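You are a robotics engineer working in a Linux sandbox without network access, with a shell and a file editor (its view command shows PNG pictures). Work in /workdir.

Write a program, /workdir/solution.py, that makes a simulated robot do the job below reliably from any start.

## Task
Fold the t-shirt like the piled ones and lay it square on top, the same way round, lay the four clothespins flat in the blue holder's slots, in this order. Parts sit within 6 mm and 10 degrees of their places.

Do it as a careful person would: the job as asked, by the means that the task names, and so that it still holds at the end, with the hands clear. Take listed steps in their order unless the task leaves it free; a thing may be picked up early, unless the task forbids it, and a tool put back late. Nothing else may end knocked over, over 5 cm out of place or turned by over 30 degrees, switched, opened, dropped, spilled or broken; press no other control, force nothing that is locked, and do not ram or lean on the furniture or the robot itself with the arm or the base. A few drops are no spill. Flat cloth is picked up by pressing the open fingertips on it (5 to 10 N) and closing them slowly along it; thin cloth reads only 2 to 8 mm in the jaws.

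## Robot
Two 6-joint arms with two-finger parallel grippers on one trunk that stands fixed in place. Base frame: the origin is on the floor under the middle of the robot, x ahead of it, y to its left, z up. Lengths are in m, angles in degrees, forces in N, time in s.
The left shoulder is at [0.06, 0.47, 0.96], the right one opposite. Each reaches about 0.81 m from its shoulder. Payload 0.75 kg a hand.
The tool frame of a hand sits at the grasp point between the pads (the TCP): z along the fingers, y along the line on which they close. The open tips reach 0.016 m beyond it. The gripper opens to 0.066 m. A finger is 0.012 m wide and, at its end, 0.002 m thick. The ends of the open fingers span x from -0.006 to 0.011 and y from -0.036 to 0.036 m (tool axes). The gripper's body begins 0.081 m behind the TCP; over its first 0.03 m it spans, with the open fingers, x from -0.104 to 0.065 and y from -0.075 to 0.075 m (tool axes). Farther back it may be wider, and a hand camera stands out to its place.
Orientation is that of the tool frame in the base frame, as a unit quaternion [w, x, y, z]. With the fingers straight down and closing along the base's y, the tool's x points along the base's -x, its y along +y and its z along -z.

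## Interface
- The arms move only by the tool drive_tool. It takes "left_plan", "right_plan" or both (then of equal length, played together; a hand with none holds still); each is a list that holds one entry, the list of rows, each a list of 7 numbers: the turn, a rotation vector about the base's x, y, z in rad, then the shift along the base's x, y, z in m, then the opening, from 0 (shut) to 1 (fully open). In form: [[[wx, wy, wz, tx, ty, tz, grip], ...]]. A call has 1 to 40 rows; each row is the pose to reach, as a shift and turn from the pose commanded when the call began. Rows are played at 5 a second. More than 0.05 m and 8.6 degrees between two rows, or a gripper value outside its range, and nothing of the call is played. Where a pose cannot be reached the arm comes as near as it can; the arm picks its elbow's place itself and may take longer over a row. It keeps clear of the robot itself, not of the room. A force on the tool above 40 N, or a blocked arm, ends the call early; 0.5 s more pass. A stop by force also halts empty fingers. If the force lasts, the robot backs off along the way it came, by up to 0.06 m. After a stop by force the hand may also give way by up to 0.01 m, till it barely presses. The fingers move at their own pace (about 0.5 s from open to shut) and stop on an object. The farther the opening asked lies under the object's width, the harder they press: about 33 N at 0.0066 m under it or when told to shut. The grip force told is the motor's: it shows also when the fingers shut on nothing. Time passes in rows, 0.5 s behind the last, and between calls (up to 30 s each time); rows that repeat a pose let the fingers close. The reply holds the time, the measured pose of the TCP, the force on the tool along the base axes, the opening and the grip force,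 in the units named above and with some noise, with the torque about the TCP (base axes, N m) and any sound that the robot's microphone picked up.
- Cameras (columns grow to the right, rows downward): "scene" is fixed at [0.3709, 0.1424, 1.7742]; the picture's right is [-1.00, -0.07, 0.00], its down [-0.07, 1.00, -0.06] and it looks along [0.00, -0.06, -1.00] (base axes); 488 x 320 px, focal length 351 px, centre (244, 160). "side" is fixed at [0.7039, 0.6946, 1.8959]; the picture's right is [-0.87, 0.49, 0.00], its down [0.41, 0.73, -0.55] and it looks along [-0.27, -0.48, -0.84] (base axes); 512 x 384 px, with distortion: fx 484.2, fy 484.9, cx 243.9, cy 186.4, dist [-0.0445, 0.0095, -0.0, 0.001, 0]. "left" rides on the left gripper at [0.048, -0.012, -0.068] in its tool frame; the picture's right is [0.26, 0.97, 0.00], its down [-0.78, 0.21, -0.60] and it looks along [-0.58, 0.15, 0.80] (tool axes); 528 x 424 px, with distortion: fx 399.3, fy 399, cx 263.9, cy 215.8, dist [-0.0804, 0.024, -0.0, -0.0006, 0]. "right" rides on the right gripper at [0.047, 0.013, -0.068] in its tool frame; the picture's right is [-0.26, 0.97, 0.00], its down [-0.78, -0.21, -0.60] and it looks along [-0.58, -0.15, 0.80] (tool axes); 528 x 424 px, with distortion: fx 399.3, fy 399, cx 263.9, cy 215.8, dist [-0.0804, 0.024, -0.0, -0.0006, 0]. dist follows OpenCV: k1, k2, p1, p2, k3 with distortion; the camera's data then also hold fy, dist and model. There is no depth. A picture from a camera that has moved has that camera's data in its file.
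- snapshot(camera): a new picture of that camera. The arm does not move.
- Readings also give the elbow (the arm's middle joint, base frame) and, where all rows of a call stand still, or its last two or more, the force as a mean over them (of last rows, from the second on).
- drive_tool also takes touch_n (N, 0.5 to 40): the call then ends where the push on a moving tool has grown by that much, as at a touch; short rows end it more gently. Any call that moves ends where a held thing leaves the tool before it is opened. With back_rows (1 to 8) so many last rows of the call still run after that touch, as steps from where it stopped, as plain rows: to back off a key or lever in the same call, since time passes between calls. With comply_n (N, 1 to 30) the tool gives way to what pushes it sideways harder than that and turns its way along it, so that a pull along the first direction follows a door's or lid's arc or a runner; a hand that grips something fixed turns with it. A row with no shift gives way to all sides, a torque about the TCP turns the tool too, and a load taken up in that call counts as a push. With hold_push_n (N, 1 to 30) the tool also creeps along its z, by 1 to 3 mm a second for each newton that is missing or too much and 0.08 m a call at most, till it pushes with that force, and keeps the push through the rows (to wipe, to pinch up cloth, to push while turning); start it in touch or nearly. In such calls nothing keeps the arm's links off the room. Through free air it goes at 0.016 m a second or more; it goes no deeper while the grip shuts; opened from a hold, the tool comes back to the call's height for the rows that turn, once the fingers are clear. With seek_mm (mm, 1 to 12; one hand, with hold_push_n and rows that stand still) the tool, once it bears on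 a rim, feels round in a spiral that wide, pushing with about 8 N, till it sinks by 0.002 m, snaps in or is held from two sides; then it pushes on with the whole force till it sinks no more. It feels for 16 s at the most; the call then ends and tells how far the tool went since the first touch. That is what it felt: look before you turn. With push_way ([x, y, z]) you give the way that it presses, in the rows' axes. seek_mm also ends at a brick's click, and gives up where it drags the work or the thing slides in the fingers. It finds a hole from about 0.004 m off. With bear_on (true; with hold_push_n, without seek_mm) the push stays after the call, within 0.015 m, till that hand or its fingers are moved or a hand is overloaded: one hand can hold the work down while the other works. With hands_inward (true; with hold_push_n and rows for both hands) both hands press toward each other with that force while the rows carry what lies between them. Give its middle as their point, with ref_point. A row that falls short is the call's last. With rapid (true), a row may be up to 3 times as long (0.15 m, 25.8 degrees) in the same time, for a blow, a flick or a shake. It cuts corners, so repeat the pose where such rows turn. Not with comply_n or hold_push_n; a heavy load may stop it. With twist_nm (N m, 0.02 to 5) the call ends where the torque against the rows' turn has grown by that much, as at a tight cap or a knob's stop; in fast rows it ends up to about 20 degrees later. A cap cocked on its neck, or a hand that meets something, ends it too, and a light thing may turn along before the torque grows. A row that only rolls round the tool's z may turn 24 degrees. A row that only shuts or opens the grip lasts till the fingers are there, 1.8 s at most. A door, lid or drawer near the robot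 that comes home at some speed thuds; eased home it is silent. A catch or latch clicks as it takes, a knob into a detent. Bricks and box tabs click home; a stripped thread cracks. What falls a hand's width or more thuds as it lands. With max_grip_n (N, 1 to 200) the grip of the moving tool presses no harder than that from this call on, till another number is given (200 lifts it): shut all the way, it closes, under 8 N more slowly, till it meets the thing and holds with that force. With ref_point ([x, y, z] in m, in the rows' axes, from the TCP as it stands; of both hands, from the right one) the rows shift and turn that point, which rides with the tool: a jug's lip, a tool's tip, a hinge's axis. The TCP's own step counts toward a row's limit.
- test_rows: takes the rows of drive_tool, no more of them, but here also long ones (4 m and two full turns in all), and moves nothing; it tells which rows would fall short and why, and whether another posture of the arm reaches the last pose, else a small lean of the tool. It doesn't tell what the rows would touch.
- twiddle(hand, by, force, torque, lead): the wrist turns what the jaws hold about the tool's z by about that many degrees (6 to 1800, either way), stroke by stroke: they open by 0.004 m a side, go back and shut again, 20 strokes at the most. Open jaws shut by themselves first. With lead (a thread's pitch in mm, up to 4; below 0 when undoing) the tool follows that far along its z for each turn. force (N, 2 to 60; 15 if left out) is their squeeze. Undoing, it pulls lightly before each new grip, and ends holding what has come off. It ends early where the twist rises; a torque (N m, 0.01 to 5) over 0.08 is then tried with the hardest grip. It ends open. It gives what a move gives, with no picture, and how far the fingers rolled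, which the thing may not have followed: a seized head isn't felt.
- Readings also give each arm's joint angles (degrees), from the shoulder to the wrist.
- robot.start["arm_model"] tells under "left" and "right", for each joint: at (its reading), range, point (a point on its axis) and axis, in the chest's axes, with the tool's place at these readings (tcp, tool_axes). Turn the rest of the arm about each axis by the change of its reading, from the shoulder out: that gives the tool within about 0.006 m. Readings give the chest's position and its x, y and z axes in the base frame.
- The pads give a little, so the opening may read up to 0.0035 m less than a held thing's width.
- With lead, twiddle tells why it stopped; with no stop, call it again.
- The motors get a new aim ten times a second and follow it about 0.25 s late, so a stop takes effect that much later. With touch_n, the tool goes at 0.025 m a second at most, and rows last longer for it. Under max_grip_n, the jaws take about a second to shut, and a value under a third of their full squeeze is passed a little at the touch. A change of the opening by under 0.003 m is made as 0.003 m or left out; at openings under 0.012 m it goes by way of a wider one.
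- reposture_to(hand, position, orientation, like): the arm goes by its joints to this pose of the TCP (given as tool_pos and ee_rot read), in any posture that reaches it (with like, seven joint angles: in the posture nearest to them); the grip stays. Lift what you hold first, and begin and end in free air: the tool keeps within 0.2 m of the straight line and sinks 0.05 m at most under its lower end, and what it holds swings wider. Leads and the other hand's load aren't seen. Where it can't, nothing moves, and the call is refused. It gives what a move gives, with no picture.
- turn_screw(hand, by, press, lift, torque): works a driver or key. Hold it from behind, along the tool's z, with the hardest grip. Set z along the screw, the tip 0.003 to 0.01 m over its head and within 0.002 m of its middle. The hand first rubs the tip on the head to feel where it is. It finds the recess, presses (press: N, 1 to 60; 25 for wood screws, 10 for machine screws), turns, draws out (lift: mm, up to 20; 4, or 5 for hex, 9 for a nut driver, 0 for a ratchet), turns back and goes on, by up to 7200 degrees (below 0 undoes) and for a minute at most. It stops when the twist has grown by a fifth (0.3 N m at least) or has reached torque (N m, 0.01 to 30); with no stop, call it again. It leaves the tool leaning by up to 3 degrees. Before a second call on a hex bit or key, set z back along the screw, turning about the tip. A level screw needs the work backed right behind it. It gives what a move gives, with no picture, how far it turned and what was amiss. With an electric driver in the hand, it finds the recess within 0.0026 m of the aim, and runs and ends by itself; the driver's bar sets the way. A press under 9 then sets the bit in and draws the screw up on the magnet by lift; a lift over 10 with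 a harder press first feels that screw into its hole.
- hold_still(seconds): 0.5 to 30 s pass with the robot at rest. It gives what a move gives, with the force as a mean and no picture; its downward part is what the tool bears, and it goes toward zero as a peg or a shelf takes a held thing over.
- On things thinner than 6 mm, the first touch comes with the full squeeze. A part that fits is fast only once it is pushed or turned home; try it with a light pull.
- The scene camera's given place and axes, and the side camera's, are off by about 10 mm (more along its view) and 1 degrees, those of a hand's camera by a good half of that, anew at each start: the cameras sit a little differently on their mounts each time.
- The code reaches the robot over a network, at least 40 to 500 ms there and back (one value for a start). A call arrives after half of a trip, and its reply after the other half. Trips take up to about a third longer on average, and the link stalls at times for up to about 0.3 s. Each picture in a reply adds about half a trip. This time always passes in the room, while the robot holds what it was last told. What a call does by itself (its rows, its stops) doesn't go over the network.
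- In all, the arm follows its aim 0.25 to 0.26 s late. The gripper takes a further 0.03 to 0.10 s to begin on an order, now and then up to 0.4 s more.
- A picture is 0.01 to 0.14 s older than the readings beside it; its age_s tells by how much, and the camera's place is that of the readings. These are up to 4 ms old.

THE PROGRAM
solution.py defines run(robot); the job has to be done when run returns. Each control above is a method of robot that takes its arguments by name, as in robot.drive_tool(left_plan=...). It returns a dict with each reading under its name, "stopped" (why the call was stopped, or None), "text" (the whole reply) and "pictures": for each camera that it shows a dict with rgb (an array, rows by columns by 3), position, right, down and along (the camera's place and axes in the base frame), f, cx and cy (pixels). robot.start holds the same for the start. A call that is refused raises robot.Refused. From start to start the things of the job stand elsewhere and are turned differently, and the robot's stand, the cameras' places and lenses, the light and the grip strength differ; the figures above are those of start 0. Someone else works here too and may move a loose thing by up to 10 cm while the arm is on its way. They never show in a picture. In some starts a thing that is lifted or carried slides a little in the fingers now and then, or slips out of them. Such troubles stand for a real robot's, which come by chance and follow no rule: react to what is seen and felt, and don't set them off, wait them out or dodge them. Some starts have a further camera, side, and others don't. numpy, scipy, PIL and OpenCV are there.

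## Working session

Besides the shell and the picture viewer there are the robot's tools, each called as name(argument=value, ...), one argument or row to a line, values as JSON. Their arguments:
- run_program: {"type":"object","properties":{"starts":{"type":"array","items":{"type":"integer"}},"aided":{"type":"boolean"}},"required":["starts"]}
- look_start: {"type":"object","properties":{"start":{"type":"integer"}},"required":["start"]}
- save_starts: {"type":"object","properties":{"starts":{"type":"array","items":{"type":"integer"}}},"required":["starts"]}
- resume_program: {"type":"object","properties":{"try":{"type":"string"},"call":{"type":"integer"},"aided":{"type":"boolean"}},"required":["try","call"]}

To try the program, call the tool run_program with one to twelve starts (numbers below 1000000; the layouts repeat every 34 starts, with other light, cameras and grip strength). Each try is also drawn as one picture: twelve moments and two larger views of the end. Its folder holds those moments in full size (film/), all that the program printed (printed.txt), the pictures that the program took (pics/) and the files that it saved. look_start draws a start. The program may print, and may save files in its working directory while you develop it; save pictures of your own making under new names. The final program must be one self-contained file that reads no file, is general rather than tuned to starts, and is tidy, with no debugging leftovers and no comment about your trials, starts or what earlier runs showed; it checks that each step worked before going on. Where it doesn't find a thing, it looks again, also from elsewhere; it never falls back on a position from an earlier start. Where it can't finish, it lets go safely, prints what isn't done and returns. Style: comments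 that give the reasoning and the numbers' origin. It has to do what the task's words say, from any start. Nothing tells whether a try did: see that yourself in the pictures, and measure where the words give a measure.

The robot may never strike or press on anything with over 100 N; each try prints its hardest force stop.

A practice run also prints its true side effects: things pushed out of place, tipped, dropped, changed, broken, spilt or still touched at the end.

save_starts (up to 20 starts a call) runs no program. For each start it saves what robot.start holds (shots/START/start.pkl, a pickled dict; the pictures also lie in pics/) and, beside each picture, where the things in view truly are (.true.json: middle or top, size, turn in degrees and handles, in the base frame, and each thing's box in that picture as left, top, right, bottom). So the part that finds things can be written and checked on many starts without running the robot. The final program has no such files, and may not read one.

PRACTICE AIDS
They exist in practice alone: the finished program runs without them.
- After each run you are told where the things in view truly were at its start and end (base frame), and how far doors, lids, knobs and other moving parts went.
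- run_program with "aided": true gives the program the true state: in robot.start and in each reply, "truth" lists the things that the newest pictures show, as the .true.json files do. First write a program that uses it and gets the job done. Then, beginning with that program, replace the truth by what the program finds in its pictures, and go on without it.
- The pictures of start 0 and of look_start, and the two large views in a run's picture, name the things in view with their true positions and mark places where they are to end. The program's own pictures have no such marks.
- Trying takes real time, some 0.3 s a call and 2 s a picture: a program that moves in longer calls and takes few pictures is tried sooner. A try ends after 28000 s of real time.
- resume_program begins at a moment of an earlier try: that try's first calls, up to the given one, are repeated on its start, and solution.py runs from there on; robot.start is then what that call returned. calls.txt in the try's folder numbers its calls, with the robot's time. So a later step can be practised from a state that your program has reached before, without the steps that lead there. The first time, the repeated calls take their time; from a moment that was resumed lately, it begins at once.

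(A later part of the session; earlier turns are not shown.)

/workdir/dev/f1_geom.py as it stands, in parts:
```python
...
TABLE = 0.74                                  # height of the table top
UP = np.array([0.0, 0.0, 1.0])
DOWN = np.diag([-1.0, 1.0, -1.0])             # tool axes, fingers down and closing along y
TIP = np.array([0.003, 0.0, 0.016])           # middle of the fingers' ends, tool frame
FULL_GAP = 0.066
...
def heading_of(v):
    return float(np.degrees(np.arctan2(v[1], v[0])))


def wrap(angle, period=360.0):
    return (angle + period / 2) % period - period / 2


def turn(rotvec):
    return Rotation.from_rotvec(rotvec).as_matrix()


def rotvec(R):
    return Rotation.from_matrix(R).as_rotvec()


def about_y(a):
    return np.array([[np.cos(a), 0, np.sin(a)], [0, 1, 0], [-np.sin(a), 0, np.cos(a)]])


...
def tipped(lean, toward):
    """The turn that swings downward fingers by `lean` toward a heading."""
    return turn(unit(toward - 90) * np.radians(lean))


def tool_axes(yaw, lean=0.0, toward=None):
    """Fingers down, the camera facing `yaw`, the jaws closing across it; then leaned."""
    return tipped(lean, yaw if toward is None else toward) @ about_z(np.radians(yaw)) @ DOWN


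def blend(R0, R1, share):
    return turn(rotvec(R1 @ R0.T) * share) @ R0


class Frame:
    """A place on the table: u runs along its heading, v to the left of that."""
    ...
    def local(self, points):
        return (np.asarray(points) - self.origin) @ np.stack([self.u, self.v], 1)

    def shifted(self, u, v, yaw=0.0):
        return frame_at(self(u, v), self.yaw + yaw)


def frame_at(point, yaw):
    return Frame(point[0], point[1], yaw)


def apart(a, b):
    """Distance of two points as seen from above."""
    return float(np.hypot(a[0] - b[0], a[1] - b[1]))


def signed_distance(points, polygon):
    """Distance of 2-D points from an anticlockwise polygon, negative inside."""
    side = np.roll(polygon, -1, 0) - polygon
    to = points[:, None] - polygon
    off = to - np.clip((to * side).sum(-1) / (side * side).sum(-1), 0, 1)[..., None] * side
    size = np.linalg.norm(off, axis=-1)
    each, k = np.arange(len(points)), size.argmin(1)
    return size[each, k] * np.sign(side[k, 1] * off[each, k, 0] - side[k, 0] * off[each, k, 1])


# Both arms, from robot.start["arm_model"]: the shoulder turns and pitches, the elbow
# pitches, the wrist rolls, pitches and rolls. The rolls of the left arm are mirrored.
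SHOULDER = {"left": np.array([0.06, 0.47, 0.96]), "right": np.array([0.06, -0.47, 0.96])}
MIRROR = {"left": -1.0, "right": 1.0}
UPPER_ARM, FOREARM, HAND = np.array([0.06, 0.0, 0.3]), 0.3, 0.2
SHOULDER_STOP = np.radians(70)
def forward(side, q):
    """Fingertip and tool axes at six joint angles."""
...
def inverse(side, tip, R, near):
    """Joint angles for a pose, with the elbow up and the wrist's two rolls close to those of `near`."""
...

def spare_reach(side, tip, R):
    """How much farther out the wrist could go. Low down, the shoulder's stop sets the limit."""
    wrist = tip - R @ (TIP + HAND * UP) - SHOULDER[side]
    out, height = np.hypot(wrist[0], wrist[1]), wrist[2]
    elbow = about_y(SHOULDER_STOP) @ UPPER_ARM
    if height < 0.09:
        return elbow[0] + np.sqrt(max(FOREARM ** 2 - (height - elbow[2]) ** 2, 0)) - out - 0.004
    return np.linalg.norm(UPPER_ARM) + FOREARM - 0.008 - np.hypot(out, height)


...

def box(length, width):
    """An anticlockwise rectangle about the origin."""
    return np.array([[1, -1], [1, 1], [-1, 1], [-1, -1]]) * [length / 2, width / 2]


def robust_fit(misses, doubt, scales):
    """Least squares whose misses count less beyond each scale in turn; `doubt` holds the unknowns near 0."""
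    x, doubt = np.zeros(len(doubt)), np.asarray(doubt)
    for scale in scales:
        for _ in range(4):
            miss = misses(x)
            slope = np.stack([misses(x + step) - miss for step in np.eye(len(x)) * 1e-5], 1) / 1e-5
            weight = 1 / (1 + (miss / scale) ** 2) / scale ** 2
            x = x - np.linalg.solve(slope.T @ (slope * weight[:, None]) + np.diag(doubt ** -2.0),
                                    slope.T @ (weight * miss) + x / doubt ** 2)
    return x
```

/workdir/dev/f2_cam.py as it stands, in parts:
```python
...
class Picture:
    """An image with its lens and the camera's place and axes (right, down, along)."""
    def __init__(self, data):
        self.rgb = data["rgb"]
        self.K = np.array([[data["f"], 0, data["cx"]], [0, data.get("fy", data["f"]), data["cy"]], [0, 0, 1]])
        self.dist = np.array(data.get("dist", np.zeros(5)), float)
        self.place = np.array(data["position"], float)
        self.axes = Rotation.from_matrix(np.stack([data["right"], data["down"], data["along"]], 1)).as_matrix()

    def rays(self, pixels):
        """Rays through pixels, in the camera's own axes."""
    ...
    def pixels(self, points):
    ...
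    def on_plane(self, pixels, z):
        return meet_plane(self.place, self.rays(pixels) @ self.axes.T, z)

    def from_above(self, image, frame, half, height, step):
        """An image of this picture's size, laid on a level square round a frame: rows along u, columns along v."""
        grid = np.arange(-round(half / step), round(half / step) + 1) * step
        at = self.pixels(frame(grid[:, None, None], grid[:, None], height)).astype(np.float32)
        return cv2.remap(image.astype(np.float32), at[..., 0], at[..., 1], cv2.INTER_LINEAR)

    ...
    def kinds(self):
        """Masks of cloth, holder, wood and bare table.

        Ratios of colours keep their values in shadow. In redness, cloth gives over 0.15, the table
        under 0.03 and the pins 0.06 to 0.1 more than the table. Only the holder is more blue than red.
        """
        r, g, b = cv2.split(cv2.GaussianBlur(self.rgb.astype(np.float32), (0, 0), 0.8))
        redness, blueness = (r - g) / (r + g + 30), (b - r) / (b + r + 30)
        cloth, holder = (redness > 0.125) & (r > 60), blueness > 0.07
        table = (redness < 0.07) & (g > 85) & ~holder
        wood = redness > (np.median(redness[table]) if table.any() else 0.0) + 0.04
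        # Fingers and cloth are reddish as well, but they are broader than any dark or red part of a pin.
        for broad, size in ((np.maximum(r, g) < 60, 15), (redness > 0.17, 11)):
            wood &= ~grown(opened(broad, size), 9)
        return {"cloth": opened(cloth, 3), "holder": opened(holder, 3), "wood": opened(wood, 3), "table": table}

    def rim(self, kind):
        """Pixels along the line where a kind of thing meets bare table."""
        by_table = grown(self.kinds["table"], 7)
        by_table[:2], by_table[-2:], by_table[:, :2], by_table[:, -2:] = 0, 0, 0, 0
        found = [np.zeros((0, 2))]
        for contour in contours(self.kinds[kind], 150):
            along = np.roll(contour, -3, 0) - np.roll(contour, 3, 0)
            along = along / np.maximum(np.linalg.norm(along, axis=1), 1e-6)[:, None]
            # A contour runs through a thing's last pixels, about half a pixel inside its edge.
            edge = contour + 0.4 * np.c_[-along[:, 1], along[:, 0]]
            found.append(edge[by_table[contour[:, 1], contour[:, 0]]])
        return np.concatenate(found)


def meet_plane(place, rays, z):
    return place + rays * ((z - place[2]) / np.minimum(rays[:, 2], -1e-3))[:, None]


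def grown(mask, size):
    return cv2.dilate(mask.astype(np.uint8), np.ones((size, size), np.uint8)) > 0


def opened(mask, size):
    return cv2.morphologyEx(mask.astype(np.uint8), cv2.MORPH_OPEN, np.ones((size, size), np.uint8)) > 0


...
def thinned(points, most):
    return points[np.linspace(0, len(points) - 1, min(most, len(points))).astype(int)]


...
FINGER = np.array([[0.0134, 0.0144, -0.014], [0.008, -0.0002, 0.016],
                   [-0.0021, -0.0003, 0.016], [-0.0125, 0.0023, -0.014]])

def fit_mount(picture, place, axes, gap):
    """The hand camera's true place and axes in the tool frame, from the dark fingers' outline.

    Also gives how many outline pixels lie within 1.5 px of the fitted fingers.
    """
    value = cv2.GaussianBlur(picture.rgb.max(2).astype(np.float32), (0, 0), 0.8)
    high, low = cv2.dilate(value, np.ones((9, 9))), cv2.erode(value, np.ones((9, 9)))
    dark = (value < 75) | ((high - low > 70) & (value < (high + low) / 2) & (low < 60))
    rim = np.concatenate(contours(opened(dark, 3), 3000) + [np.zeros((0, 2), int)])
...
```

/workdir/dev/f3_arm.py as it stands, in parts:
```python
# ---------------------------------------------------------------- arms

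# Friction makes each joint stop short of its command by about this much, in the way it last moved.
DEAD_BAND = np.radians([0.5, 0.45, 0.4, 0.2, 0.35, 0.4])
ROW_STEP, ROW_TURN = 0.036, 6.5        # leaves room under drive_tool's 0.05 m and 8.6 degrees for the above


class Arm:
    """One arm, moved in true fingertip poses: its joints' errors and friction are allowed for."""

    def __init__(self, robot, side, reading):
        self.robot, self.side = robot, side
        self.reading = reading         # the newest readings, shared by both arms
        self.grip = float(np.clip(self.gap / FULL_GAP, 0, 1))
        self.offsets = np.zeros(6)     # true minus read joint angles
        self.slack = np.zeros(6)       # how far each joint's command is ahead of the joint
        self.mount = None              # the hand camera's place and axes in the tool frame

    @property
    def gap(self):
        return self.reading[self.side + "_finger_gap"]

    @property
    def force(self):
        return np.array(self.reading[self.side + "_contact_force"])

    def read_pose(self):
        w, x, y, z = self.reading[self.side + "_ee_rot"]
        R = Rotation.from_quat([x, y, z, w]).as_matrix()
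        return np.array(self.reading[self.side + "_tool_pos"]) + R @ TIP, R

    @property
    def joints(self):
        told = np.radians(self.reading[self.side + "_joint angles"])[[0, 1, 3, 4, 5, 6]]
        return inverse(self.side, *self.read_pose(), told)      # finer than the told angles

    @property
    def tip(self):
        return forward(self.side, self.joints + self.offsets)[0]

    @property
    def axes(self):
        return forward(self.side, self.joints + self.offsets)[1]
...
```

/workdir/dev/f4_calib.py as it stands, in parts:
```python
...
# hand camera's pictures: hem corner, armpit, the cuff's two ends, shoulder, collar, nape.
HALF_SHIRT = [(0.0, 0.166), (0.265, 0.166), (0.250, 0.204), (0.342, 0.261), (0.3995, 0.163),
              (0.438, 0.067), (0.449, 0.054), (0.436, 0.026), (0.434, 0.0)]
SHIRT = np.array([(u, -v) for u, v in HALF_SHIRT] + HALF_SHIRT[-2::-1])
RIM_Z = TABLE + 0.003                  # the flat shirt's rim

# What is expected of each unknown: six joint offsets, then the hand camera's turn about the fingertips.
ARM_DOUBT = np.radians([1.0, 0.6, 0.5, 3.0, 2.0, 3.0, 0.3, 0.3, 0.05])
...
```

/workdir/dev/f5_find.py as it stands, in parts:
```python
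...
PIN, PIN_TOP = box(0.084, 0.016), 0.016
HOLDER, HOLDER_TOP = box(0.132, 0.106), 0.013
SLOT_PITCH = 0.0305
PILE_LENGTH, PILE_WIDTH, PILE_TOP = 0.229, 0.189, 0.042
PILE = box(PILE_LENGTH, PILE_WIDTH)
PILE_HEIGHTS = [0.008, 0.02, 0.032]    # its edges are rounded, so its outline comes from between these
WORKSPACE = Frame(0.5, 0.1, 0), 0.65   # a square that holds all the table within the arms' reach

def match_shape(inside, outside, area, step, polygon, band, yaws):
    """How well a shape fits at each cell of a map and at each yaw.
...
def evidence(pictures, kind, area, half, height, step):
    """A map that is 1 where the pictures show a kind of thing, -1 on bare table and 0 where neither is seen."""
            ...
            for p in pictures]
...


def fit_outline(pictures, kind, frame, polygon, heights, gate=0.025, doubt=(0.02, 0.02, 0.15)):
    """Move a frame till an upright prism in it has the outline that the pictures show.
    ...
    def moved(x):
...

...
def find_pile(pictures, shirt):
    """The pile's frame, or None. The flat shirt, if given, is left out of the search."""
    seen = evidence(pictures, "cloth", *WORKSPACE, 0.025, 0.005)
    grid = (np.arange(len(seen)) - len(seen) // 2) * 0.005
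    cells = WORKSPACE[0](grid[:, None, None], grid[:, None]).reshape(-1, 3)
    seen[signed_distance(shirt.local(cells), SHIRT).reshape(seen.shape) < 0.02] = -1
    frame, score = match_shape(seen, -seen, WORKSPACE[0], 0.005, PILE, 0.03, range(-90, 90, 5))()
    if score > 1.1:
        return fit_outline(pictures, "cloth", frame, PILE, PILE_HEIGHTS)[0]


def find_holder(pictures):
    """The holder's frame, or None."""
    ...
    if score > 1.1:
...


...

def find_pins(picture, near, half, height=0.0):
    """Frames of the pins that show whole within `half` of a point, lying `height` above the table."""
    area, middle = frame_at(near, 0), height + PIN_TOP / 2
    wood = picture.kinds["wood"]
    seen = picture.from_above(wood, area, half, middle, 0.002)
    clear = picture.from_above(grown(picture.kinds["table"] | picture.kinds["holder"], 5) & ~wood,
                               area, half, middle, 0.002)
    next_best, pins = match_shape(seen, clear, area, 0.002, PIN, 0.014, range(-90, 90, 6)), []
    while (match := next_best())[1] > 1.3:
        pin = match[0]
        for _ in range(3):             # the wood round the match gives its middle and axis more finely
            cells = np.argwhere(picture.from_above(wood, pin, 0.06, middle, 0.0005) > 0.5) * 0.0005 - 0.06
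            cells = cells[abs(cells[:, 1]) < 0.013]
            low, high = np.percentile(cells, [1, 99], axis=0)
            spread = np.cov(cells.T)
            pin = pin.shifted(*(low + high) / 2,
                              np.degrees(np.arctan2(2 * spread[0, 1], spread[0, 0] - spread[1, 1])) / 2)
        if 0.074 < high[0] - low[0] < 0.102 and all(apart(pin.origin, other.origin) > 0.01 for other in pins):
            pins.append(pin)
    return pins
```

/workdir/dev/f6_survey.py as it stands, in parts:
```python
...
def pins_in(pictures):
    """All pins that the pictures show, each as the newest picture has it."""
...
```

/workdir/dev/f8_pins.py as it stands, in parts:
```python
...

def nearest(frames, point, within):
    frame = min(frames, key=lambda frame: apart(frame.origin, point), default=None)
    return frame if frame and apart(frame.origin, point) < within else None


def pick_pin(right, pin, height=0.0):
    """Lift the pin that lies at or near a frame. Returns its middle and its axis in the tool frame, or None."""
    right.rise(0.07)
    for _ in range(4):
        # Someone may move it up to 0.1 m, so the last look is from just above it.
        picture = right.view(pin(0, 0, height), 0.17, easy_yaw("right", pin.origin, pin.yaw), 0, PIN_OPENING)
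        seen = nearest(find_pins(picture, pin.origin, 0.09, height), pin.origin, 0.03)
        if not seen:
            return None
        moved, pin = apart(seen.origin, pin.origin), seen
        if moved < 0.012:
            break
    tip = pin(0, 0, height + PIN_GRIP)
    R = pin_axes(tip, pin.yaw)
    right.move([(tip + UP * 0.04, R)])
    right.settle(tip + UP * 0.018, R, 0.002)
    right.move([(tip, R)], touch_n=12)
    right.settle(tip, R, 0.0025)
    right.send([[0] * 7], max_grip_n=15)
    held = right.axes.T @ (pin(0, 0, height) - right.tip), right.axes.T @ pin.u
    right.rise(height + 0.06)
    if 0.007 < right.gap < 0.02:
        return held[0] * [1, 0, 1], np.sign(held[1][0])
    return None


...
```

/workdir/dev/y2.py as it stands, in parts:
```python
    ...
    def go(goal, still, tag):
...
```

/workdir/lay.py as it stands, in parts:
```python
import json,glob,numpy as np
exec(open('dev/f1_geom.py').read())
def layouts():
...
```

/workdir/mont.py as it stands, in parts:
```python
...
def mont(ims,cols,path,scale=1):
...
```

```bash
cd /workdir; python3 - <<'E'
g=open('dev/f1_geom.py').read()
a=g.index('def spare_reach'); b=g.index('def box(')
g=g[:a].rstrip('\n')+'\n'
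rest=open('dev/f1_geom.py').read()[b:]
i=g.index('# Both arms, from robot.start')
kin=g[i:]; g=g[:i]+rest
open('dev/f1_geom.py','w').write(g)
open('dev/f3_arm.py','w').write('''# ---------------------------------------------------------------- arms

'''+kin+'''

# Friction makes each joint stop short of its command by about this much, in the way it last moved.
DEAD_BAND = np.radians([0.35, 0.58, 0.42, 0.22, 0.22, 0.35])
ROW_STEP, ROW_TURN = 0.036, 6.5        # leaves room under drive_tool's 0.05 m and 8.6 degrees for the above


class Arm:
    """One arm, moved in true fingertip poses: its joints' errors and friction are allowed for."""

    def __init__(self, robot, side, reading):
        self.robot, self.side = robot, side
        self.reading = reading         # the newest readings, shared by both arms
        self.grip = float(np.clip(self.gap / FULL_GAP, 0, 1))
        self.offsets = np.zeros(6)     # true minus read joint angles
        self.shift = np.zeros(3)       # true minus told place of the shoulder
        self.slack = np.zeros(6)       # how far each joint's command is ahead of the joint
        self.mount = None              # the hand camera's place and axes in the tool frame

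    @property
    def gap(self):
        return self.reading[self.side + "_finger_gap"]

    @property
    def force(self):
        return np.array(self.reading[self.side + "_contact_force"])

    def read_pose(self):
        w, x, y, z = self.reading[self.side + "_ee_rot"]
        R = Rotation.from_quat([x, y, z, w]).as_matrix()
        return np.array(self.reading[self.side + "_tool_pos"]) + R @ TIP, R

    @property
    def joints(self):
        told = np.radians(self.reading[self.side + "_joint angles"])[[0, 1, 3, 4, 5, 6]]
        return inverse(self.side, *self.read_pose(), told)      # finer than the told angles

    def pose_at(self, q):
        """The true pose at read joint angles."""
        tip, R = forward(self.side, q + self.offsets)
        return tip + self.shift, R

    def joints_at(self, tip, R, near):
        return inverse(self.side, tip - self.shift, R, near + self.offsets) - self.offsets

    @property
    def tip(self):
        return self.pose_at(self.joints)[0]

    @property
    def axes(self):
        return self.pose_at(self.joints)[1]

    def away(self, point):
        """The heading from the shoulder to a point."""
        return heading_of(point - SHOULDER[self.side])

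    def distance(self, point):
        return apart(point, SHOULDER[self.side])

    def easy_yaw(self, point, yaw):
        """Of `yaw` and its opposite, the one that keeps the last joint far from its stops."""
        return self.away(point) + wrap(yaw - self.away(point), 180)

    def spare(self, tip, R):
        """How much farther out the wrist could go. Low down, the shoulder's stop sets the limit."""
        wrist = tip - R @ (TIP + HAND * UP) - SHOULDER[self.side] - self.shift
        out, height = np.hypot(wrist[0], wrist[1]), wrist[2]
        elbow = about_y(SHOULDER_STOP + self.offsets[1]) @ UPPER_ARM
        if height < 0.09:
            return elbow[0] + np.sqrt(max(FOREARM ** 2 - (height - elbow[2]) ** 2, 0)) - out - 0.004
        return np.linalg.norm(UPPER_ARM) + FOREARM - 0.008 - np.hypot(out, height)

    def first_reachable(self, poses, margin=0.015):
        """The first of some poses with this much reach to spare, else the one with the most."""
        return max(poses, key=lambda pose: min(self.spare(*pose), margin))

    def reaching(self, tip, R):
        """This pose, leaned away from the shoulder as little as it takes to reach it."""
        return self.first_reachable([(tip, tipped(lean, self.away(tip)) @ R) for lean in range(81)])

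    def rows_for(self, poses, grips):
        """drive_tool's rows for true poses; the joint commands and slack that they end on; where each joint last turned."""
        q, slack, rows = self.joints, self.slack, []
        tip0, R0 = forward(self.side, q + slack)
        last, last_R, turned_at = tip0 - R0 @ TIP, R0, q
        for pose, opening in zip(poses, grips):
            goal = self.joints_at(*pose, q)
            ahead = np.where(abs(goal - q) > np.radians(0.04), np.sign(goal - q) * DEAD_BAND, slack)
            turned_at = np.where(ahead * slack <= 0, q, turned_at)
            q, slack = goal, ahead
            tip, R = forward(self.side, q + slack)
            # Where friction or a joint's stop asks for more than one row may do, later rows catch up.
            step, swing = tip - R @ TIP - last, rotvec(R @ last_R.T)
            last = last + step * min(1, 0.048 / max(np.linalg.norm(step), 1e-9))
            last_R = turn(swing * min(1, np.radians(8.3) / max(np.linalg.norm(swing), 1e-9))) @ last_R
            rows.append([*rotvec(last_R @ R0.T), *(last - tip0 + R0 @ TIP), opening])
        return rows, (q + slack, slack, turned_at)

    def note_slack(self, command, slack, turned_at):
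        """A joint that has clearly moved on trails by its whole dead band; any other by what is left over."""
        moving = (self.joints - turned_at) * np.sign(slack) > np.radians(0.3)
        self.slack = np.where(moving, slack, np.clip(command - self.joints, -DEAD_BAND, DEAD_BAND))

    def send(self, rows, **options):
        return play({self: rows}, **options)

    def move(self, way, grip=None, pace=1.0, **options):
        return move({self: way}, grip, pace, **options)

    def set_gap(self, gap, **options):
        """Open or shut the jaws where they are. A call may end early as cloth shifts in them, so it is repeated."""
        for _ in range(3):
            if self.send([[0] * 6 + [min(gap / FULL_GAP, 1)]] * 2, **options):
                break

    def lower(self, tip, R, heights):
        """Down to these heights over a pose, a call each: every step takes out the last one's error
        without a joint having to turn back."""
        for height in heights:
            self.move([(tip + UP * height, R)])

    def travel(self, tip, R, grip=None):
        """Through free air by the joints, which keeps the wrist's rolls off their stops, and not lower than need be."""
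        start, goal = self.joints, self.joints_at(tip, R, np.zeros(6))
        way, floor = [], min(self.tip[2], tip[2])
        for share in np.linspace(0, 1, int(np.degrees(abs(goal - start)).max() / 12) + 2)[1:]:
            point, axes = self.pose_at(start + (goal - start) * share)
            way.append((np.r_[point[:2], max(point[2], floor)], axes))
        return self.move(way, grip)

    def rise(self, height):
        """Straight up to at least this height over the table."""
        tip = np.r_[self.tip[:2], TABLE + height]
        if tip[2] > self.tip[2] + 0.005:
            self.move([self.reaching(tip, self.axes)])

    def park(self):
        """Out of the other arm's way and of the cameras' view."""
        self.rise(0.14)
        self.travel(SHOULDER[self.side] + [0.26, -0.02 * MIRROR[self.side], 0.06], tool_axes(0), 1.0)

    def look(self):
        """A new picture from the hand camera, placed where the camera truly is."""
        self.reading.update(self.robot.snapshot(camera=self.side))
        picture = Picture(self.reading["pictures"][self.side])
        tip, R = self.read_pose()
        picture.side, picture.joints, picture.gap = self.side, self.joints, self.gap
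        picture.given_mount = R.T @ (picture.place - tip) + TIP, R.T @ picture.axes
        self.mount = self.mount or picture.given_mount
        picture.place, picture.axes = self.camera_at(picture.joints)
        return picture

    def camera_at(self, q):
        tip, R = self.pose_at(q)
        return tip + R @ (self.mount[0] - TIP), R @ self.mount[1]

    def view(self, spot, distance, yaw, lean=-15, grip=1.0):
        """A picture that shows a spot from this distance, in the part that the open fingers leave free.

        The spot lies 25 degrees off the fingers' way, so a lean of -25 looks straight down.
        """
        sight = np.array([-0.42, -0.15 * MIRROR[self.side], 0.89]) * distance + [0.045, 0, -0.084]
        choice = [tipped(more, self.away(spot)) @ tool_axes(yaw, lean) for more in range(0, 61, 2)]
        self.travel(*self.first_reachable([(spot - R @ sight, R) for R in choice], 0.02), grip)
        return self.look()


def play(plans, **options):
    """Play each arm's rows of turn, shift and opening together. True if they ran to their end."""
    lead = next(iter(plans))
    lead.reading.update(lead.robot.drive_tool(
        **{arm.side + "_plan": [np.array(rows, float).tolist()] for arm, rows in plans.items()}, **options))
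    for arm, rows in plans.items():
        arm.grip = float(rows[-1][6])
        if lead.reading["stopped"]:
            arm.slack = np.zeros(6)    # a stop sets the command to where the tool got
    return not lead.reading["stopped"]


def move(ways, grip=None, pace=1.0, **options):
    """Take arms through poses (tip, axes) in step and in straight lines; the opening goes evenly to `grip`."""
    poses = {arm: [(arm.tip, arm.axes)] for arm in ways}
    for goals in zip(*ways.values()):
        legs = [(arm, *poses[arm][-1], *goal) for arm, goal in zip(ways, goals)]
        n = 1
        for _, tip0, R0, tip, R in legs:
            swing = np.linalg.norm(rotvec(R @ R0.T))
            rows = max((np.linalg.norm(tip - tip0) + TIP[2] * swing) / ROW_STEP, np.degrees(swing) / ROW_TURN)
            n = max(n, int(rows / pace) + 1)
        for arm, tip0, R0, tip, R in legs:
            poses[arm] += [(tip0 + (tip - tip0) * k / n, blend(R0, R, k / n)) for k in range(1, n + 1)]
    count = len(next(iter(poses.values())))
    grips = {arm: np.linspace(arm.grip, arm.grip if grip is None else grip, count) for arm in ways}
    for first in range(1, count, 40):
        plans = {arm: arm.rows_for(poses[arm][first:first + 40], grips[arm][first:]) for arm in ways}
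        if not play({arm: rows for arm, (rows, _) in plans.items()}, **options):
            return False
        for arm, (_, end) in plans.items():
            arm.note_slack(*end)
    return True
''')
k=open('dev/f4_calib.py').read()
k=k[:k.index('# What is expected')]+'''# What is expected of each unknown: six joint offsets, the hand camera's turn about the fingertips,
# and the fingertip's error at HOME. The readings are good to a few millimetres there, whatever the offsets.
ARM_DOUBT = np.r_[np.radians([0.8, 0.6, 0.7, 2.5, 2.5, 2.5, 0.4, 0.4, 0.05]), 0.0025, 0.0015, 0.0025]
HOME = inverse("right", np.array([0.48, -0.42, 0.78]), DOWN, np.zeros(6))


def calibrate(arms, pictures, shirt):
    """Fit the arms' errors, and the shirt's place, to hand pictures of the flat shirt.

    The offsets, a few degrees at the wrist, hardly change during a job, so one fit serves all of it.
    Returns the shirt's frame and each picture's median miss.
    """
    mounts = {arm: max((fit_mount(p, *p.given_mount, p.gap) for p in pictures if p.side == arm.side),
                       key=lambda fitted: fitted[2]) for arm in arms}
    rims = [p.rays(thinned(rim, 80)) if len(rim := p.rim("cloth")) else np.zeros((0, 3)) for p in pictures]
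    by_side = {arm.side: arm for arm in arms}

    def misses(x):
        """Sets the arms' errors. For each picture, how far its rim then lies off the outline, as an angle."""
        for arm, own in zip(arms, x[3:].reshape(len(arms), -1)):
            arm.offsets, tilt = own[:6], turn(own[6:9])
            arm.shift = own[9:] + forward(arm.side, HOME)[0] - forward(arm.side, HOME + arm.offsets)[0]
            arm.mount = TIP + tilt @ (mounts[arm][0] - TIP), tilt @ mounts[arm][1]
        frame, found = shirt.shifted(x[0], x[1], np.degrees(x[2])), []
        for p, rays in zip(pictures, rims):
            place, axes = by_side[p.side].camera_at(p.joints)
            points = meet_plane(place, rays @ axes.T, RIM_Z)
            found.append(signed_distance(frame.local(points), SHIRT) / np.linalg.norm(points - place, axis=1))
        return found

    doubt = np.concatenate([[0.05, 0.05, 0.1]] + [ARM_DOUBT] * len(arms))
    x = robust_fit(lambda x: np.concatenate(misses(x)), doubt, (0.1, 0.05, 0.025, 0.012, 0.008))
    return shirt.shifted(x[0], x[1], np.degrees(x[2])), [np.median(abs(miss)) for miss in misses(x) if len(miss)]
'''
open('dev/f4_calib.py','w').write(k)
E
cat > off.py <<'E'
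"""offline helpers: load saved hand pictures, recalibrate"""
import pickle,sys,glob,os,time
for f in sorted(glob.glob('dev/f[1-8]*.py')): exec(open(f).read())
np.set_printoptions(suppress=True,linewidth=170,precision=1,legacy='1.25')
from mont import mont
def load(run,s,pat):
    ps=[]
    for f in sorted(glob.glob(f'runs/{run}_start{s}/{pat}.pkl')):
        D=pickle.load(open(f,'rb')); p=Picture(D['pic']); vars(p).update({k:v for k,v in D['extra'].items() if k in('side','joints','gap','given_mount')}); p.tag=os.path.basename(f)[:-4]; p.truth=D['truth'] or []; ps.append(p)
    return ps
def tf(t): return Frame(*t['centre'][:2],t['yaw'])
def err(a,b,per=360): return None if a is None or b is None else (*(b.local(a.origin)*1000).round().astype(int).tolist(),round(float(wrap(a.yaw-b.yaw,per)),1))
def true_frame(truth):
    sh=[t for t in truth if t['name']=='orange t-shirt'][0]; oc=np.array(sh['own_corners']); o=(oc[0]+oc[1])/2
    return Frame(o[0],o[1],heading_of(np.array(sh['neck'])-o))
def things(p,name): return sorted([t for t in p.truth if t['name']==name],key=lambda t:-t['centre'][2])
def recal(run,s):
    ps=load(run,s,'C*'); rd={'left_finger_gap':.06,'right_finger_gap':.06}; L,R=Arm(None,'left',rd),Arm(None,'right',rd); T=true_frame(ps[0].truth)
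    S,m=calibrate([L,R],ps,T.shifted(0.02,0.05,1)); return L,R,S,T,m
E
cat > t.py <<'E'
from off import *
import lay; Ls=lay.layouts()
for s in [0,4,8,18,24,33]:
    L,R,S,T,m=recal('019',s); l=Ls[s]; H=tf(l['holder'][0])
    print(s,err(S,T),np.degrees(L.offsets),np.degrees(R.offsets),round(np.median(m)*1000,1))
    ps=load('019',s,'S*')+load('019',s,'P*')
    for p in ps: p.place,p.axes=R.camera_at(p.joints)
    print('   H',[err(f,H,180) for p in ps if (f:=find_holder([p]))],'pins',[err(q,nearest([tf(t) for t in l['pins']],q.origin,1),180) for q in pins_in(ps[:4])])
    print('   P',[err(fit_outline([p],'cloth',l['P'],PILE,PILE_HEIGHTS)[0],l['P'],180) for p in ps if p.tag[0]=='P'],err(find_pile(ps,S),l['P'],180))
E
python3 t.py | sed 's/  */ /g'
```

```text
0 (0, 0, 0.3) [-1.3 0.6 -0.6 2.7 -4.5 1. ] [ 0.1 -0.3 0.4 0. 1.7 -1.3] 2.3
 H [(-1, 2, -0.7)] pins [(-1, -1, 0.5), (2, -1, -0.1), (1, -1, -0.4), (0, -1, 0.8)]
 P [(21, 0, -3.8), (-17, 4, 2.9), (-17, 3, -4.3)] (-16, 1, -1.4)
4 (1, 0, 0.2) [-0.5 -0.5 0.8 1. -1.1 1. ] [ 1. -0. 1. -2.7 2.9 3.2] 1.6
 H [(1, 5, -0.7), (-2, 8, 0.0)] pins [(0, 5, 0.1), (1, -5, -0.0), (0, 4, 0.8), (1, 5, 3.6)]
 P [(8, 6, 1.3), (10, 10, -1.0), (9, 0, -0.3)] (10, 7, -1.2)
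8 (1, -1, 0.1) [-0.8 -0.7 1. 2.3 0.1 -1.4] [-0.2 -1.3 0.5 1.8 -1. -0.6] 1.8
 H [(2, -2, 0.9)] pins [(4, 0, -0.4), (-3, 2, 0.6), (4, 0, -0.8), (4, 2, -1.2), (-16, -32, -65.8)]
 P [(14, -4, -1.4), (12, 6, -1.2), (7, -4, -0.4)] (10, -4, 0.3)
18 (-1, -1, 0.2) [ 0.4 0. 0.4 -2.2 -1.1 0.2] [-0.1 -0.5 0.1 1.1 -1.6 1.3] 1.5
 H [(3, 1, -0.4)] pins [(0, 1, -0.0), (0, -1, -0.1), (2, 2, 4.5)]
 P [(12, 1, 6.3), (5, 13, -1.5), (3, -2, 3.2)] (5, 8, -1.2)
24 (0, 1, -0.3) [ 0.3 -0.9 1.3 -0.1 0.3 2.7] [ 0.8 0.8 -0.9 -3. -2.3 3.9] 1.8
 H [(0, -1, -0.3), (-2, 1, -0.8)] pins [(2, -2, -1.2), (1, -2, -0.4), (0, 1, 0.5)]
 P [] (-18, -4, -0.2)
33 (-1, 0, -0.2) [ 0.5 -0.4 0.8 -0.5 0.9 -0.3] [ 0.5 0. -0.1 -1.4 -1. 1.4] 1.8
 H [(4, -2, 0.2), (3, 1, 0.4)] pins [(3, -1, -0.8), (-1, 0, 1.6), (2, 0, -1.1), (-1, -1, -0.2)]
 P [(6, 5, -1.6), (6, 7, -2.0), (3, -9, 1.4)] (6, 5, -1.2)
```

```bash
cd /workdir; cat > t.py <<'E'
from off import *
import lay; Ls=lay.layouts(); ims=[]
for s in [0,8,18,33]:
    L,R,S,T,m=recal('019',s); l=Ls[s]; P=l['P']
    ps=load('019',s,'P*')+load('019',s,'C0')[:0]
    for p in ps:
        p.place,p.axes=R.camera_at(p.joints); im=p.rgb.copy()
        for t,col in zip(things(p,'folded orange t-shirt'),[(0,255,255),(255,0,255)]):
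            F=tf(t).shifted(0,0,90); px=p.pixels(np.array([F(u,v,t['centre'][2]-TABLE) for u,v in PILE])); cv2.polylines(im,[px.round().astype(np.int32)],True,col,1)
        ims.append(im[:250,60:470])
mont(ims,3,'pics/a.png')
E
python3 t.py
```

```text
(no output)
```

View /workdir/pics/a.png

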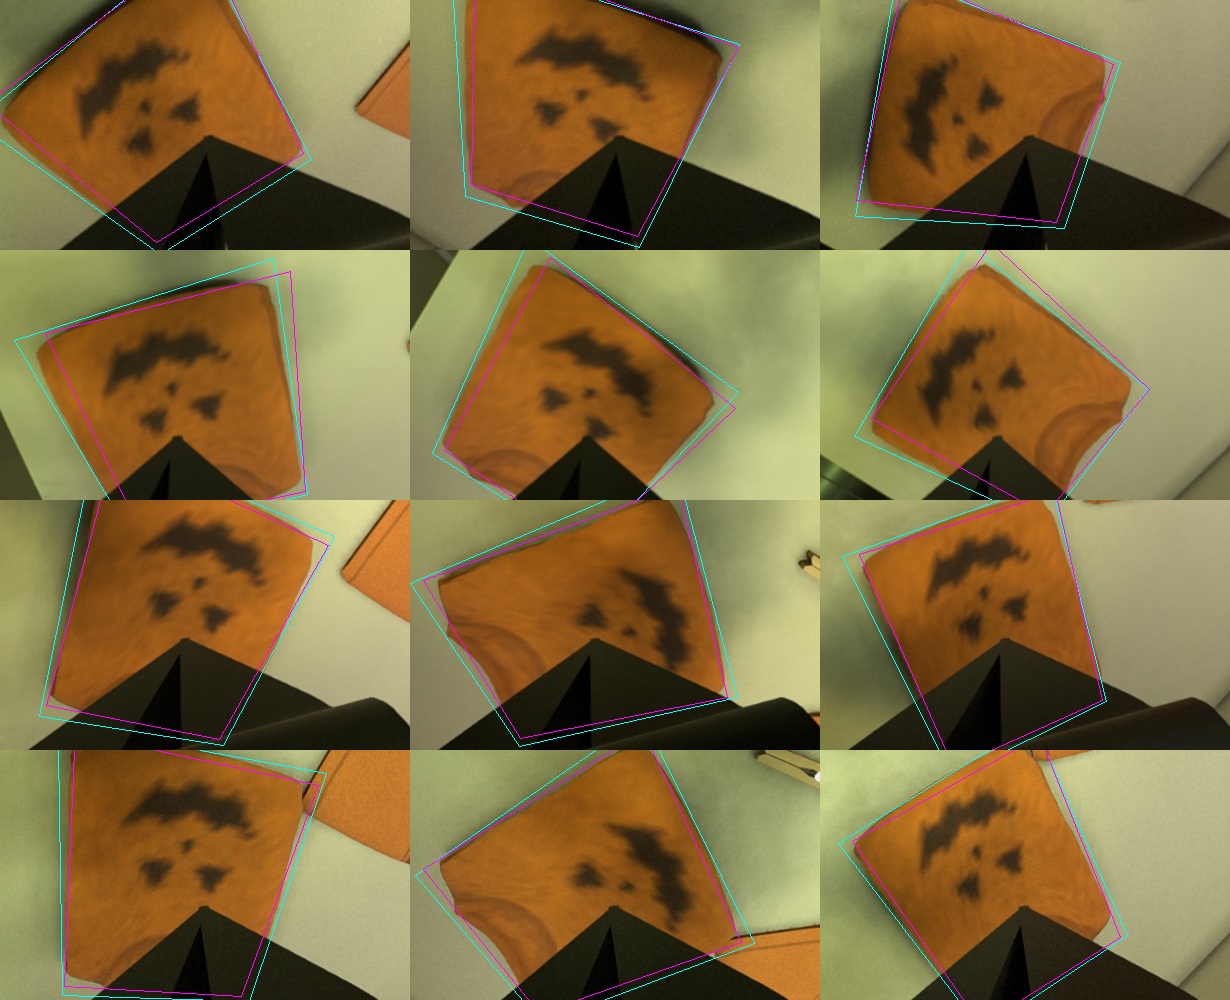

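```bash
cd /workdir; cat > t.py <<'E'
from off import *
import lay; Ls=lay.layouts(); ims=[np.full((560,480,3),255,np.uint8) for _ in range(2)]
for s,col in zip([0,4,8,18,24,33],[(255,0,0),(0,160,0),(0,0,255),(200,150,0),(200,0,200),(0,170,170)]):
    L,R,S,T,m=recal('019',s); l=Ls[s]; P=l['P']
    for p in load('019',s,'[PS]*'):
        p.place,p.axes=R.camera_at(p.joints)
        if apart(p.place,P.origin)>0.25: continue
        for im,h in zip(ims,(0.02,0.03)):
            for u,v in P.local(p.on_plane(p.rim('cloth'),TABLE+h)):
                if abs(u)<.139 and abs(v)<.119: im[int(280-u*2000),int(240-v*2000)]=col
for im in ims:
    for k in range(-12,13,2): cv2.line(im,(240+k*20,270),(240+k*20,290),(0,0,0)); cv2.line(im,(230,280+k*20),(250,280+k*20),(0,0,0))
    cv2.polylines(im,[np.array([(240-v*2000,280-u*2000) for u,v in PILE]).astype(np.int32)],True,(160,160,160))
mont(ims,2,'pics/a.png')
E
python3 t.py
```

```text
(no output)
```

View /workdir/pics/a.png

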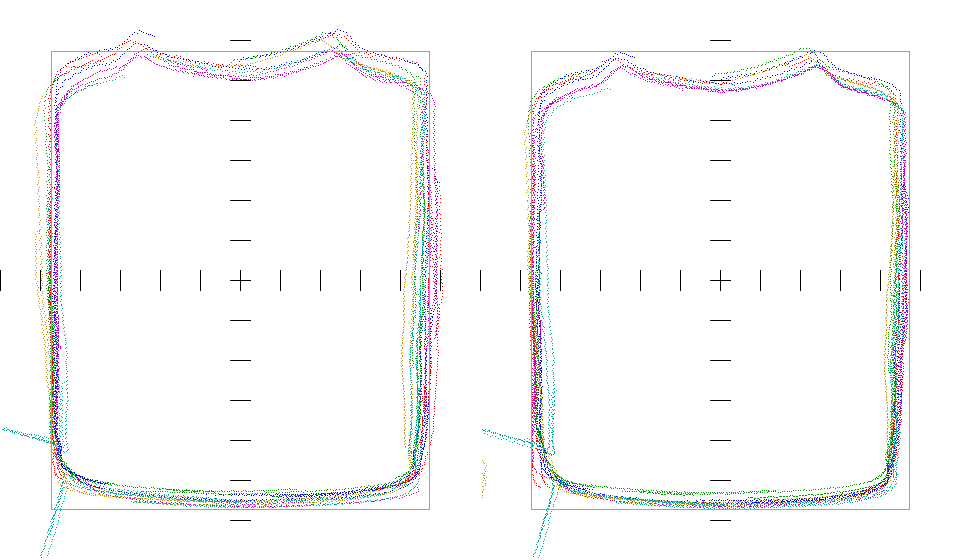

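```bash
cd /workdir; python3 - <<'E'
c=open('dev/f2_cam.py').read()
c=c.replace('''        self.axes = Rotation.from_matrix(np.stack([data["right"], data["down"], data["along"]], 1)).as_matrix()
''','''        self.axes = Rotation.from_matrix(np.stack([data["right"], data["down"], data["along"]], 1)).as_matrix()
        self.hidden = np.zeros(self.rgb.shape[:2], bool)       # what the fingers cover
''')
a=c.index('        cloth, holder = (redness'); b=c.index('    def rim(')
c=c[:a]+'''        cloth, holder = (redness > 0.125) & (r > 60), blueness > 0.05
        table = (redness < 0.07) & (g > 85) & ~holder
        wood = redness > (np.median(redness[table]) if table.any() else 0.0) + 0.04
        wood &= ~grown(opened(redness > 0.17, 9), 9)           # cloth, with its blurred edge
        kinds = {"cloth": cloth, "holder": holder, "wood": wood, "table": table}
        return {kind: opened(mask, 3) & ~self.hidden for kind, mask in kinds.items()}

'''+c[b:]
c=c.replace('''def fit_mount(''','''def finger_mask(picture, mount, gap):
    """The pixels that the fingers cover: their edges run on straight to the picture's border."""
    mask = np.zeros(picture.rgb.shape[:2], np.uint8)
    for side in (-1, 1):
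        seen = ((FINGER + [0, gap / 2, 0]) * [1, side, 1] - mount[0]) @ mount[1]
        corners = picture.pixels(picture.place + seen @ picture.axes.T)
        corners[[0, 3]] += 12 * (corners[[0, 3]] - corners[[1, 2]])
        cv2.fillPoly(mask, [corners.astype(np.int32)], 1)
    return grown(mask, 9)


def fit_mount(''')
open('dev/f2_cam.py','w').write(c)
a=open('dev/f3_arm.py').read()
a=a.replace('''        self.mount = self.mount or picture.given_mount
        picture.place, picture.axes = self.camera_at(picture.joints)
        return picture

    def camera_at(self, q):
        tip, R = self.pose_at(q)
''','''        if self.mount:
            picture.place, picture.axes = self.camera_at(picture.joints)
            picture.hidden = finger_mask(picture, self.mount, self.gap)
        return picture

    def camera_at(self, q):
        tip, R = self.pose_at(q)
''').replace("# the hand camera's place and axes in the tool frame","# the hand camera's place and axes in the tool frame, once calibrated")
open('dev/f3_arm.py','w').write(a)
f=open('dev/f5_find.py').read()
a=f.index('SLOT_PITCH'); b=f.index('WORKSPACE')
f=f[:a]+'''SLOT_PITCH, SLOT_FLOOR = 0.0333, 0.006
PILE = mirrored([(-0.112, 0.0), (-0.109, 0.06), (-0.102, 0.082), (-0.09, 0.088), (0.0, 0.0915), (0.088, 0.09),
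                 (0.099, 0.065), (0.109, 0.048), (0.098, 0.02), (0.096, 0.0)])
PILE_TOP, PILE_RIM = 0.042, 0.03       # its height, and that of the upper shirt's rounded edge
'''+f[b:]
f=f.replace('''    frame, score = match_shape(seen, -seen, WORKSPACE[0], 0.005, PILE, 0.03, range(-90, 90, 5))()
    if score > 1.1:
        return fit_outline(pictures, "cloth", frame, PILE, PILE_HEIGHTS)[0]
''','''    frame, score = match_shape(seen, -seen, WORKSPACE[0], 0.005, PILE, 0.03, range(-90, 90, 5))()
    if score > 1.3:                    # the neckline's hollow tells which way round it lies
        fits = [fit_outline(pictures, "cloth", frame.shifted(0, 0, yaw), PILE, [PILE_RIM]) for yaw in (0, 180)]
        return max(fits, key=lambda fit: fit[1])[0]
''').replace('evidence(pictures, "cloth", *WORKSPACE, 0.025, 0.005)','evidence(pictures, "cloth", *WORKSPACE, PILE_RIM, 0.005)')
a=f.index('def find_pins')
f=f[:a]+'''def measure_pin(picture, pin, height):
    """The middle and axis of the wood round a frame, or None unless that is as long and as full as a pin."""
    for _ in range(3):
        wood = picture.from_above(picture.kinds["wood"], pin, 0.06, height + PIN_TOP / 2, 0.0005)
        cells = np.argwhere(wood > 0.5) * 0.0005 - 0.06
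        cells = cells[abs(cells[:, 1]) < 0.014]
        if len(cells) * 0.0005 ** 2 < 0.0006:                  # half of what a pin covers
            return None
        low, high = np.percentile(cells, [1, 99], axis=0)
        spread = np.cov(cells.T)
        pin = pin.shifted(*(low + high) / 2, np.degrees(np.arctan2(2 * spread[0, 1], spread[0, 0] - spread[1, 1])) / 2)
    return pin if 0.074 < high[0] - low[0] < 0.102 else None


def find_pins(picture, near, half, height=0.0):
    """Frames of the pins that show whole within `half` of a point, lying `height` above the table."""
    area, kinds = frame_at(near, 0), picture.kinds
    wood, clear = (picture.from_above(mask, area, half, height + PIN_TOP / 2, 0.002)
                   for mask in (kinds["wood"], grown(kinds["table"] | kinds["holder"], 5) & ~kinds["wood"]))
    next_best, pins = match_shape(wood, clear, area, 0.002, PIN, 0.014, range(-90, 90, 6)), []
    while (match := next_best())[1] > 1.25:
        pin = measure_pin(picture, match[0], height)
        if pin and not nearest(pins, pin.origin, 0.012):
            pins.append(pin)
    return pins
'''
open('dev/f5_find.py','w').write(f)
g=open('dev/f1_geom.py').read()
g=g.replace('''def robust_fit''','''def mirrored(half):
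    """An anticlockwise polygon from its left half, given from back to front."""
    return np.array([(u, -v) for u, v in half] + [(u, v) for u, v in half[::-1] if v])


def robust_fit''').replace('''def signed_distance(''','''def nearest(frames, point, within):
    frame = min(frames, key=lambda frame: apart(frame.origin, point), default=None)
    return frame if frame and apart(frame.origin, point) < within else None


def signed_distance(''')
open('dev/f1_geom.py','w').write(g)
k=open('dev/f4_calib.py').read()
a=k.index('HALF_SHIRT ='); b=k.index('RIM_Z')
k=k[:a]+'''SHIRT = mirrored([(0.0, 0.166), (0.265, 0.166), (0.250, 0.204), (0.342, 0.261), (0.3995, 0.163),
                  (0.438, 0.067), (0.449, 0.054), (0.436, 0.026), (0.434, 0.0)])
'''+k[b:]
open('dev/f4_calib.py','w').write(k)
p=open('dev/f8_pins.py').read(); a=p.index('def nearest'); b=p.index('def pick_pin'); open('dev/f8_pins.py','w').write(p[:a]+p[b:])
o=open('off.py').read()+'''
def placed(arms,ps):
    for p in ps:
        a=[x for x in arms if x.side==p.side][0]; p.place,p.axes=a.camera_at(p.joints); p.hidden=finger_mask(p,a.mount,p.gap)
    return ps
def masks(p):
    k=p.kinds; m=np.stack([k['wood']*255,k['table']*120+k['cloth']*135,k['holder']*255],-1).astype(np.uint8); m[p.hidden]=p.rgb[p.hidden]//2+70; return m
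'''
open('off.py','w').write(o)
E
cat > t.py <<'E'
from off import *
import lay; Ls=lay.layouts(); ims=[]
for s in [0,4,8,18,24,33]:
    L,R,S,T,m=recal('019',s); l=Ls[s]; H=tf(l['holder'][0])
    ps=placed([L,R],load('019',s,'S*')+load('019',s,'P*'))
    print(s,'pins',[[err(q,nearest([tf(t) for t in l['pins']],q.origin,1),180) for q in pins_in([p])] for p in ps[:4]])
    print('   P',[err(find_pile([p],S),l['P']) for p in ps if p.tag[0]=='P'],err(find_pile(ps,S),l['P']))
    K=placed([L,R],load('019',s,'K*_0')); print('   K',[[err(q,nearest([tf(t) for t in things(p,'clothespin')],q.origin,1),180) for q in find_pins(p,p.on_plane([[264,130]],TABLE)[0],0.05)] for p in K])
    if s in (8,33,4): ims+=[masks(ps[2]),masks(K[1]),masks(placed([L,R],load('019',s,'K2_2'))[0])]
mont([cv2.resize(i,None,fx=.7,fy=.7,interpolation=cv2.INTER_AREA) for i in ims],3,'pics/a.png')
E
python3 t.py | sed 's/  */ /g'
```

```text
0 pins [[(0, -1, 0.8), (1, -1, 0.1)], [], [(-1, -1, 0.6), (2, -1, -0.1), (1, -1, -0.3)], []]
 P [None, None, None] (1, 2, -0.0)
 K [[(-2, -2, 0.5)], [(4, 0, 0.3)], [], [(-2, 0, 0.4)]]
4 pins [[(0, 5, 1.1), (0, -4, -0.0), (1, 5, 4.0)], [], [(0, 5, 0.1), (1, -5, -0.0)], []]
 P [None, None, None] (5, 3, 0.7)
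 K [[(-2, 2, 0.7)], [(2, -1, 0.3)], [(-2, 0, 0.4)], []]
8 pins [[(3, 0, -0.4), (2, 2, 0.0), (-1, 1, 0.6), (-14, -35, -67.2), (7, -26, 57.9)], [], [(4, 0, -0.4), (-3, 2, 0.6), (4, 0, -0.7), (4, 2, -1.1), (-16, -32, -65.7), (4, -24, 60.8)], []]
 P [(0, -1, -0.7), (2, 1, -0.6), (1, 1, -0.6)] (1, 0, -0.8)
 K [[(-1, 0, -0.5)], [(0, 2, 0.7)], [(1, 0, -0.6)], [(2, 2, -0.3)]]
18 pins [[(1, 1, 0.2), (3, 2, 4.3)], [(0, 1, 0.1)], [(0, -1, -0.1), (24, 29, -85.0)], [(0, 1, -0.0)]]
 P [None, None, None] (0, 3, 0.6)
 K [[], [(1, 1, 1.6)], [], []]
24 pins [[(-1, 1, -0.6), (2, -1, -0.0)], [], [(1, -2, -0.4), (0, 0, 1.0), (0, 1, 0.5)], [(1, -2, -1.1)]]
 P [] (-2, 0, -1.0)
 K []
33 pins [[(-3, 0, -0.2), (4, 0, 0.5)], [(2, -1, -0.9)], [(1, 0, -1.1), (-1, -1, -0.2), (-1, 0, -2.2), (-29, -24, 87.8)], [(3, 0, -0.8), (-1, 0, 1.7)]]
 P [None, None, None] (-1, 0, -0.6)
 K [[(-3, 0, 0.8)], [(4, 0, -0.3)], [(3, -4, -7.7)], [(3, 0, -0.2)]]
```

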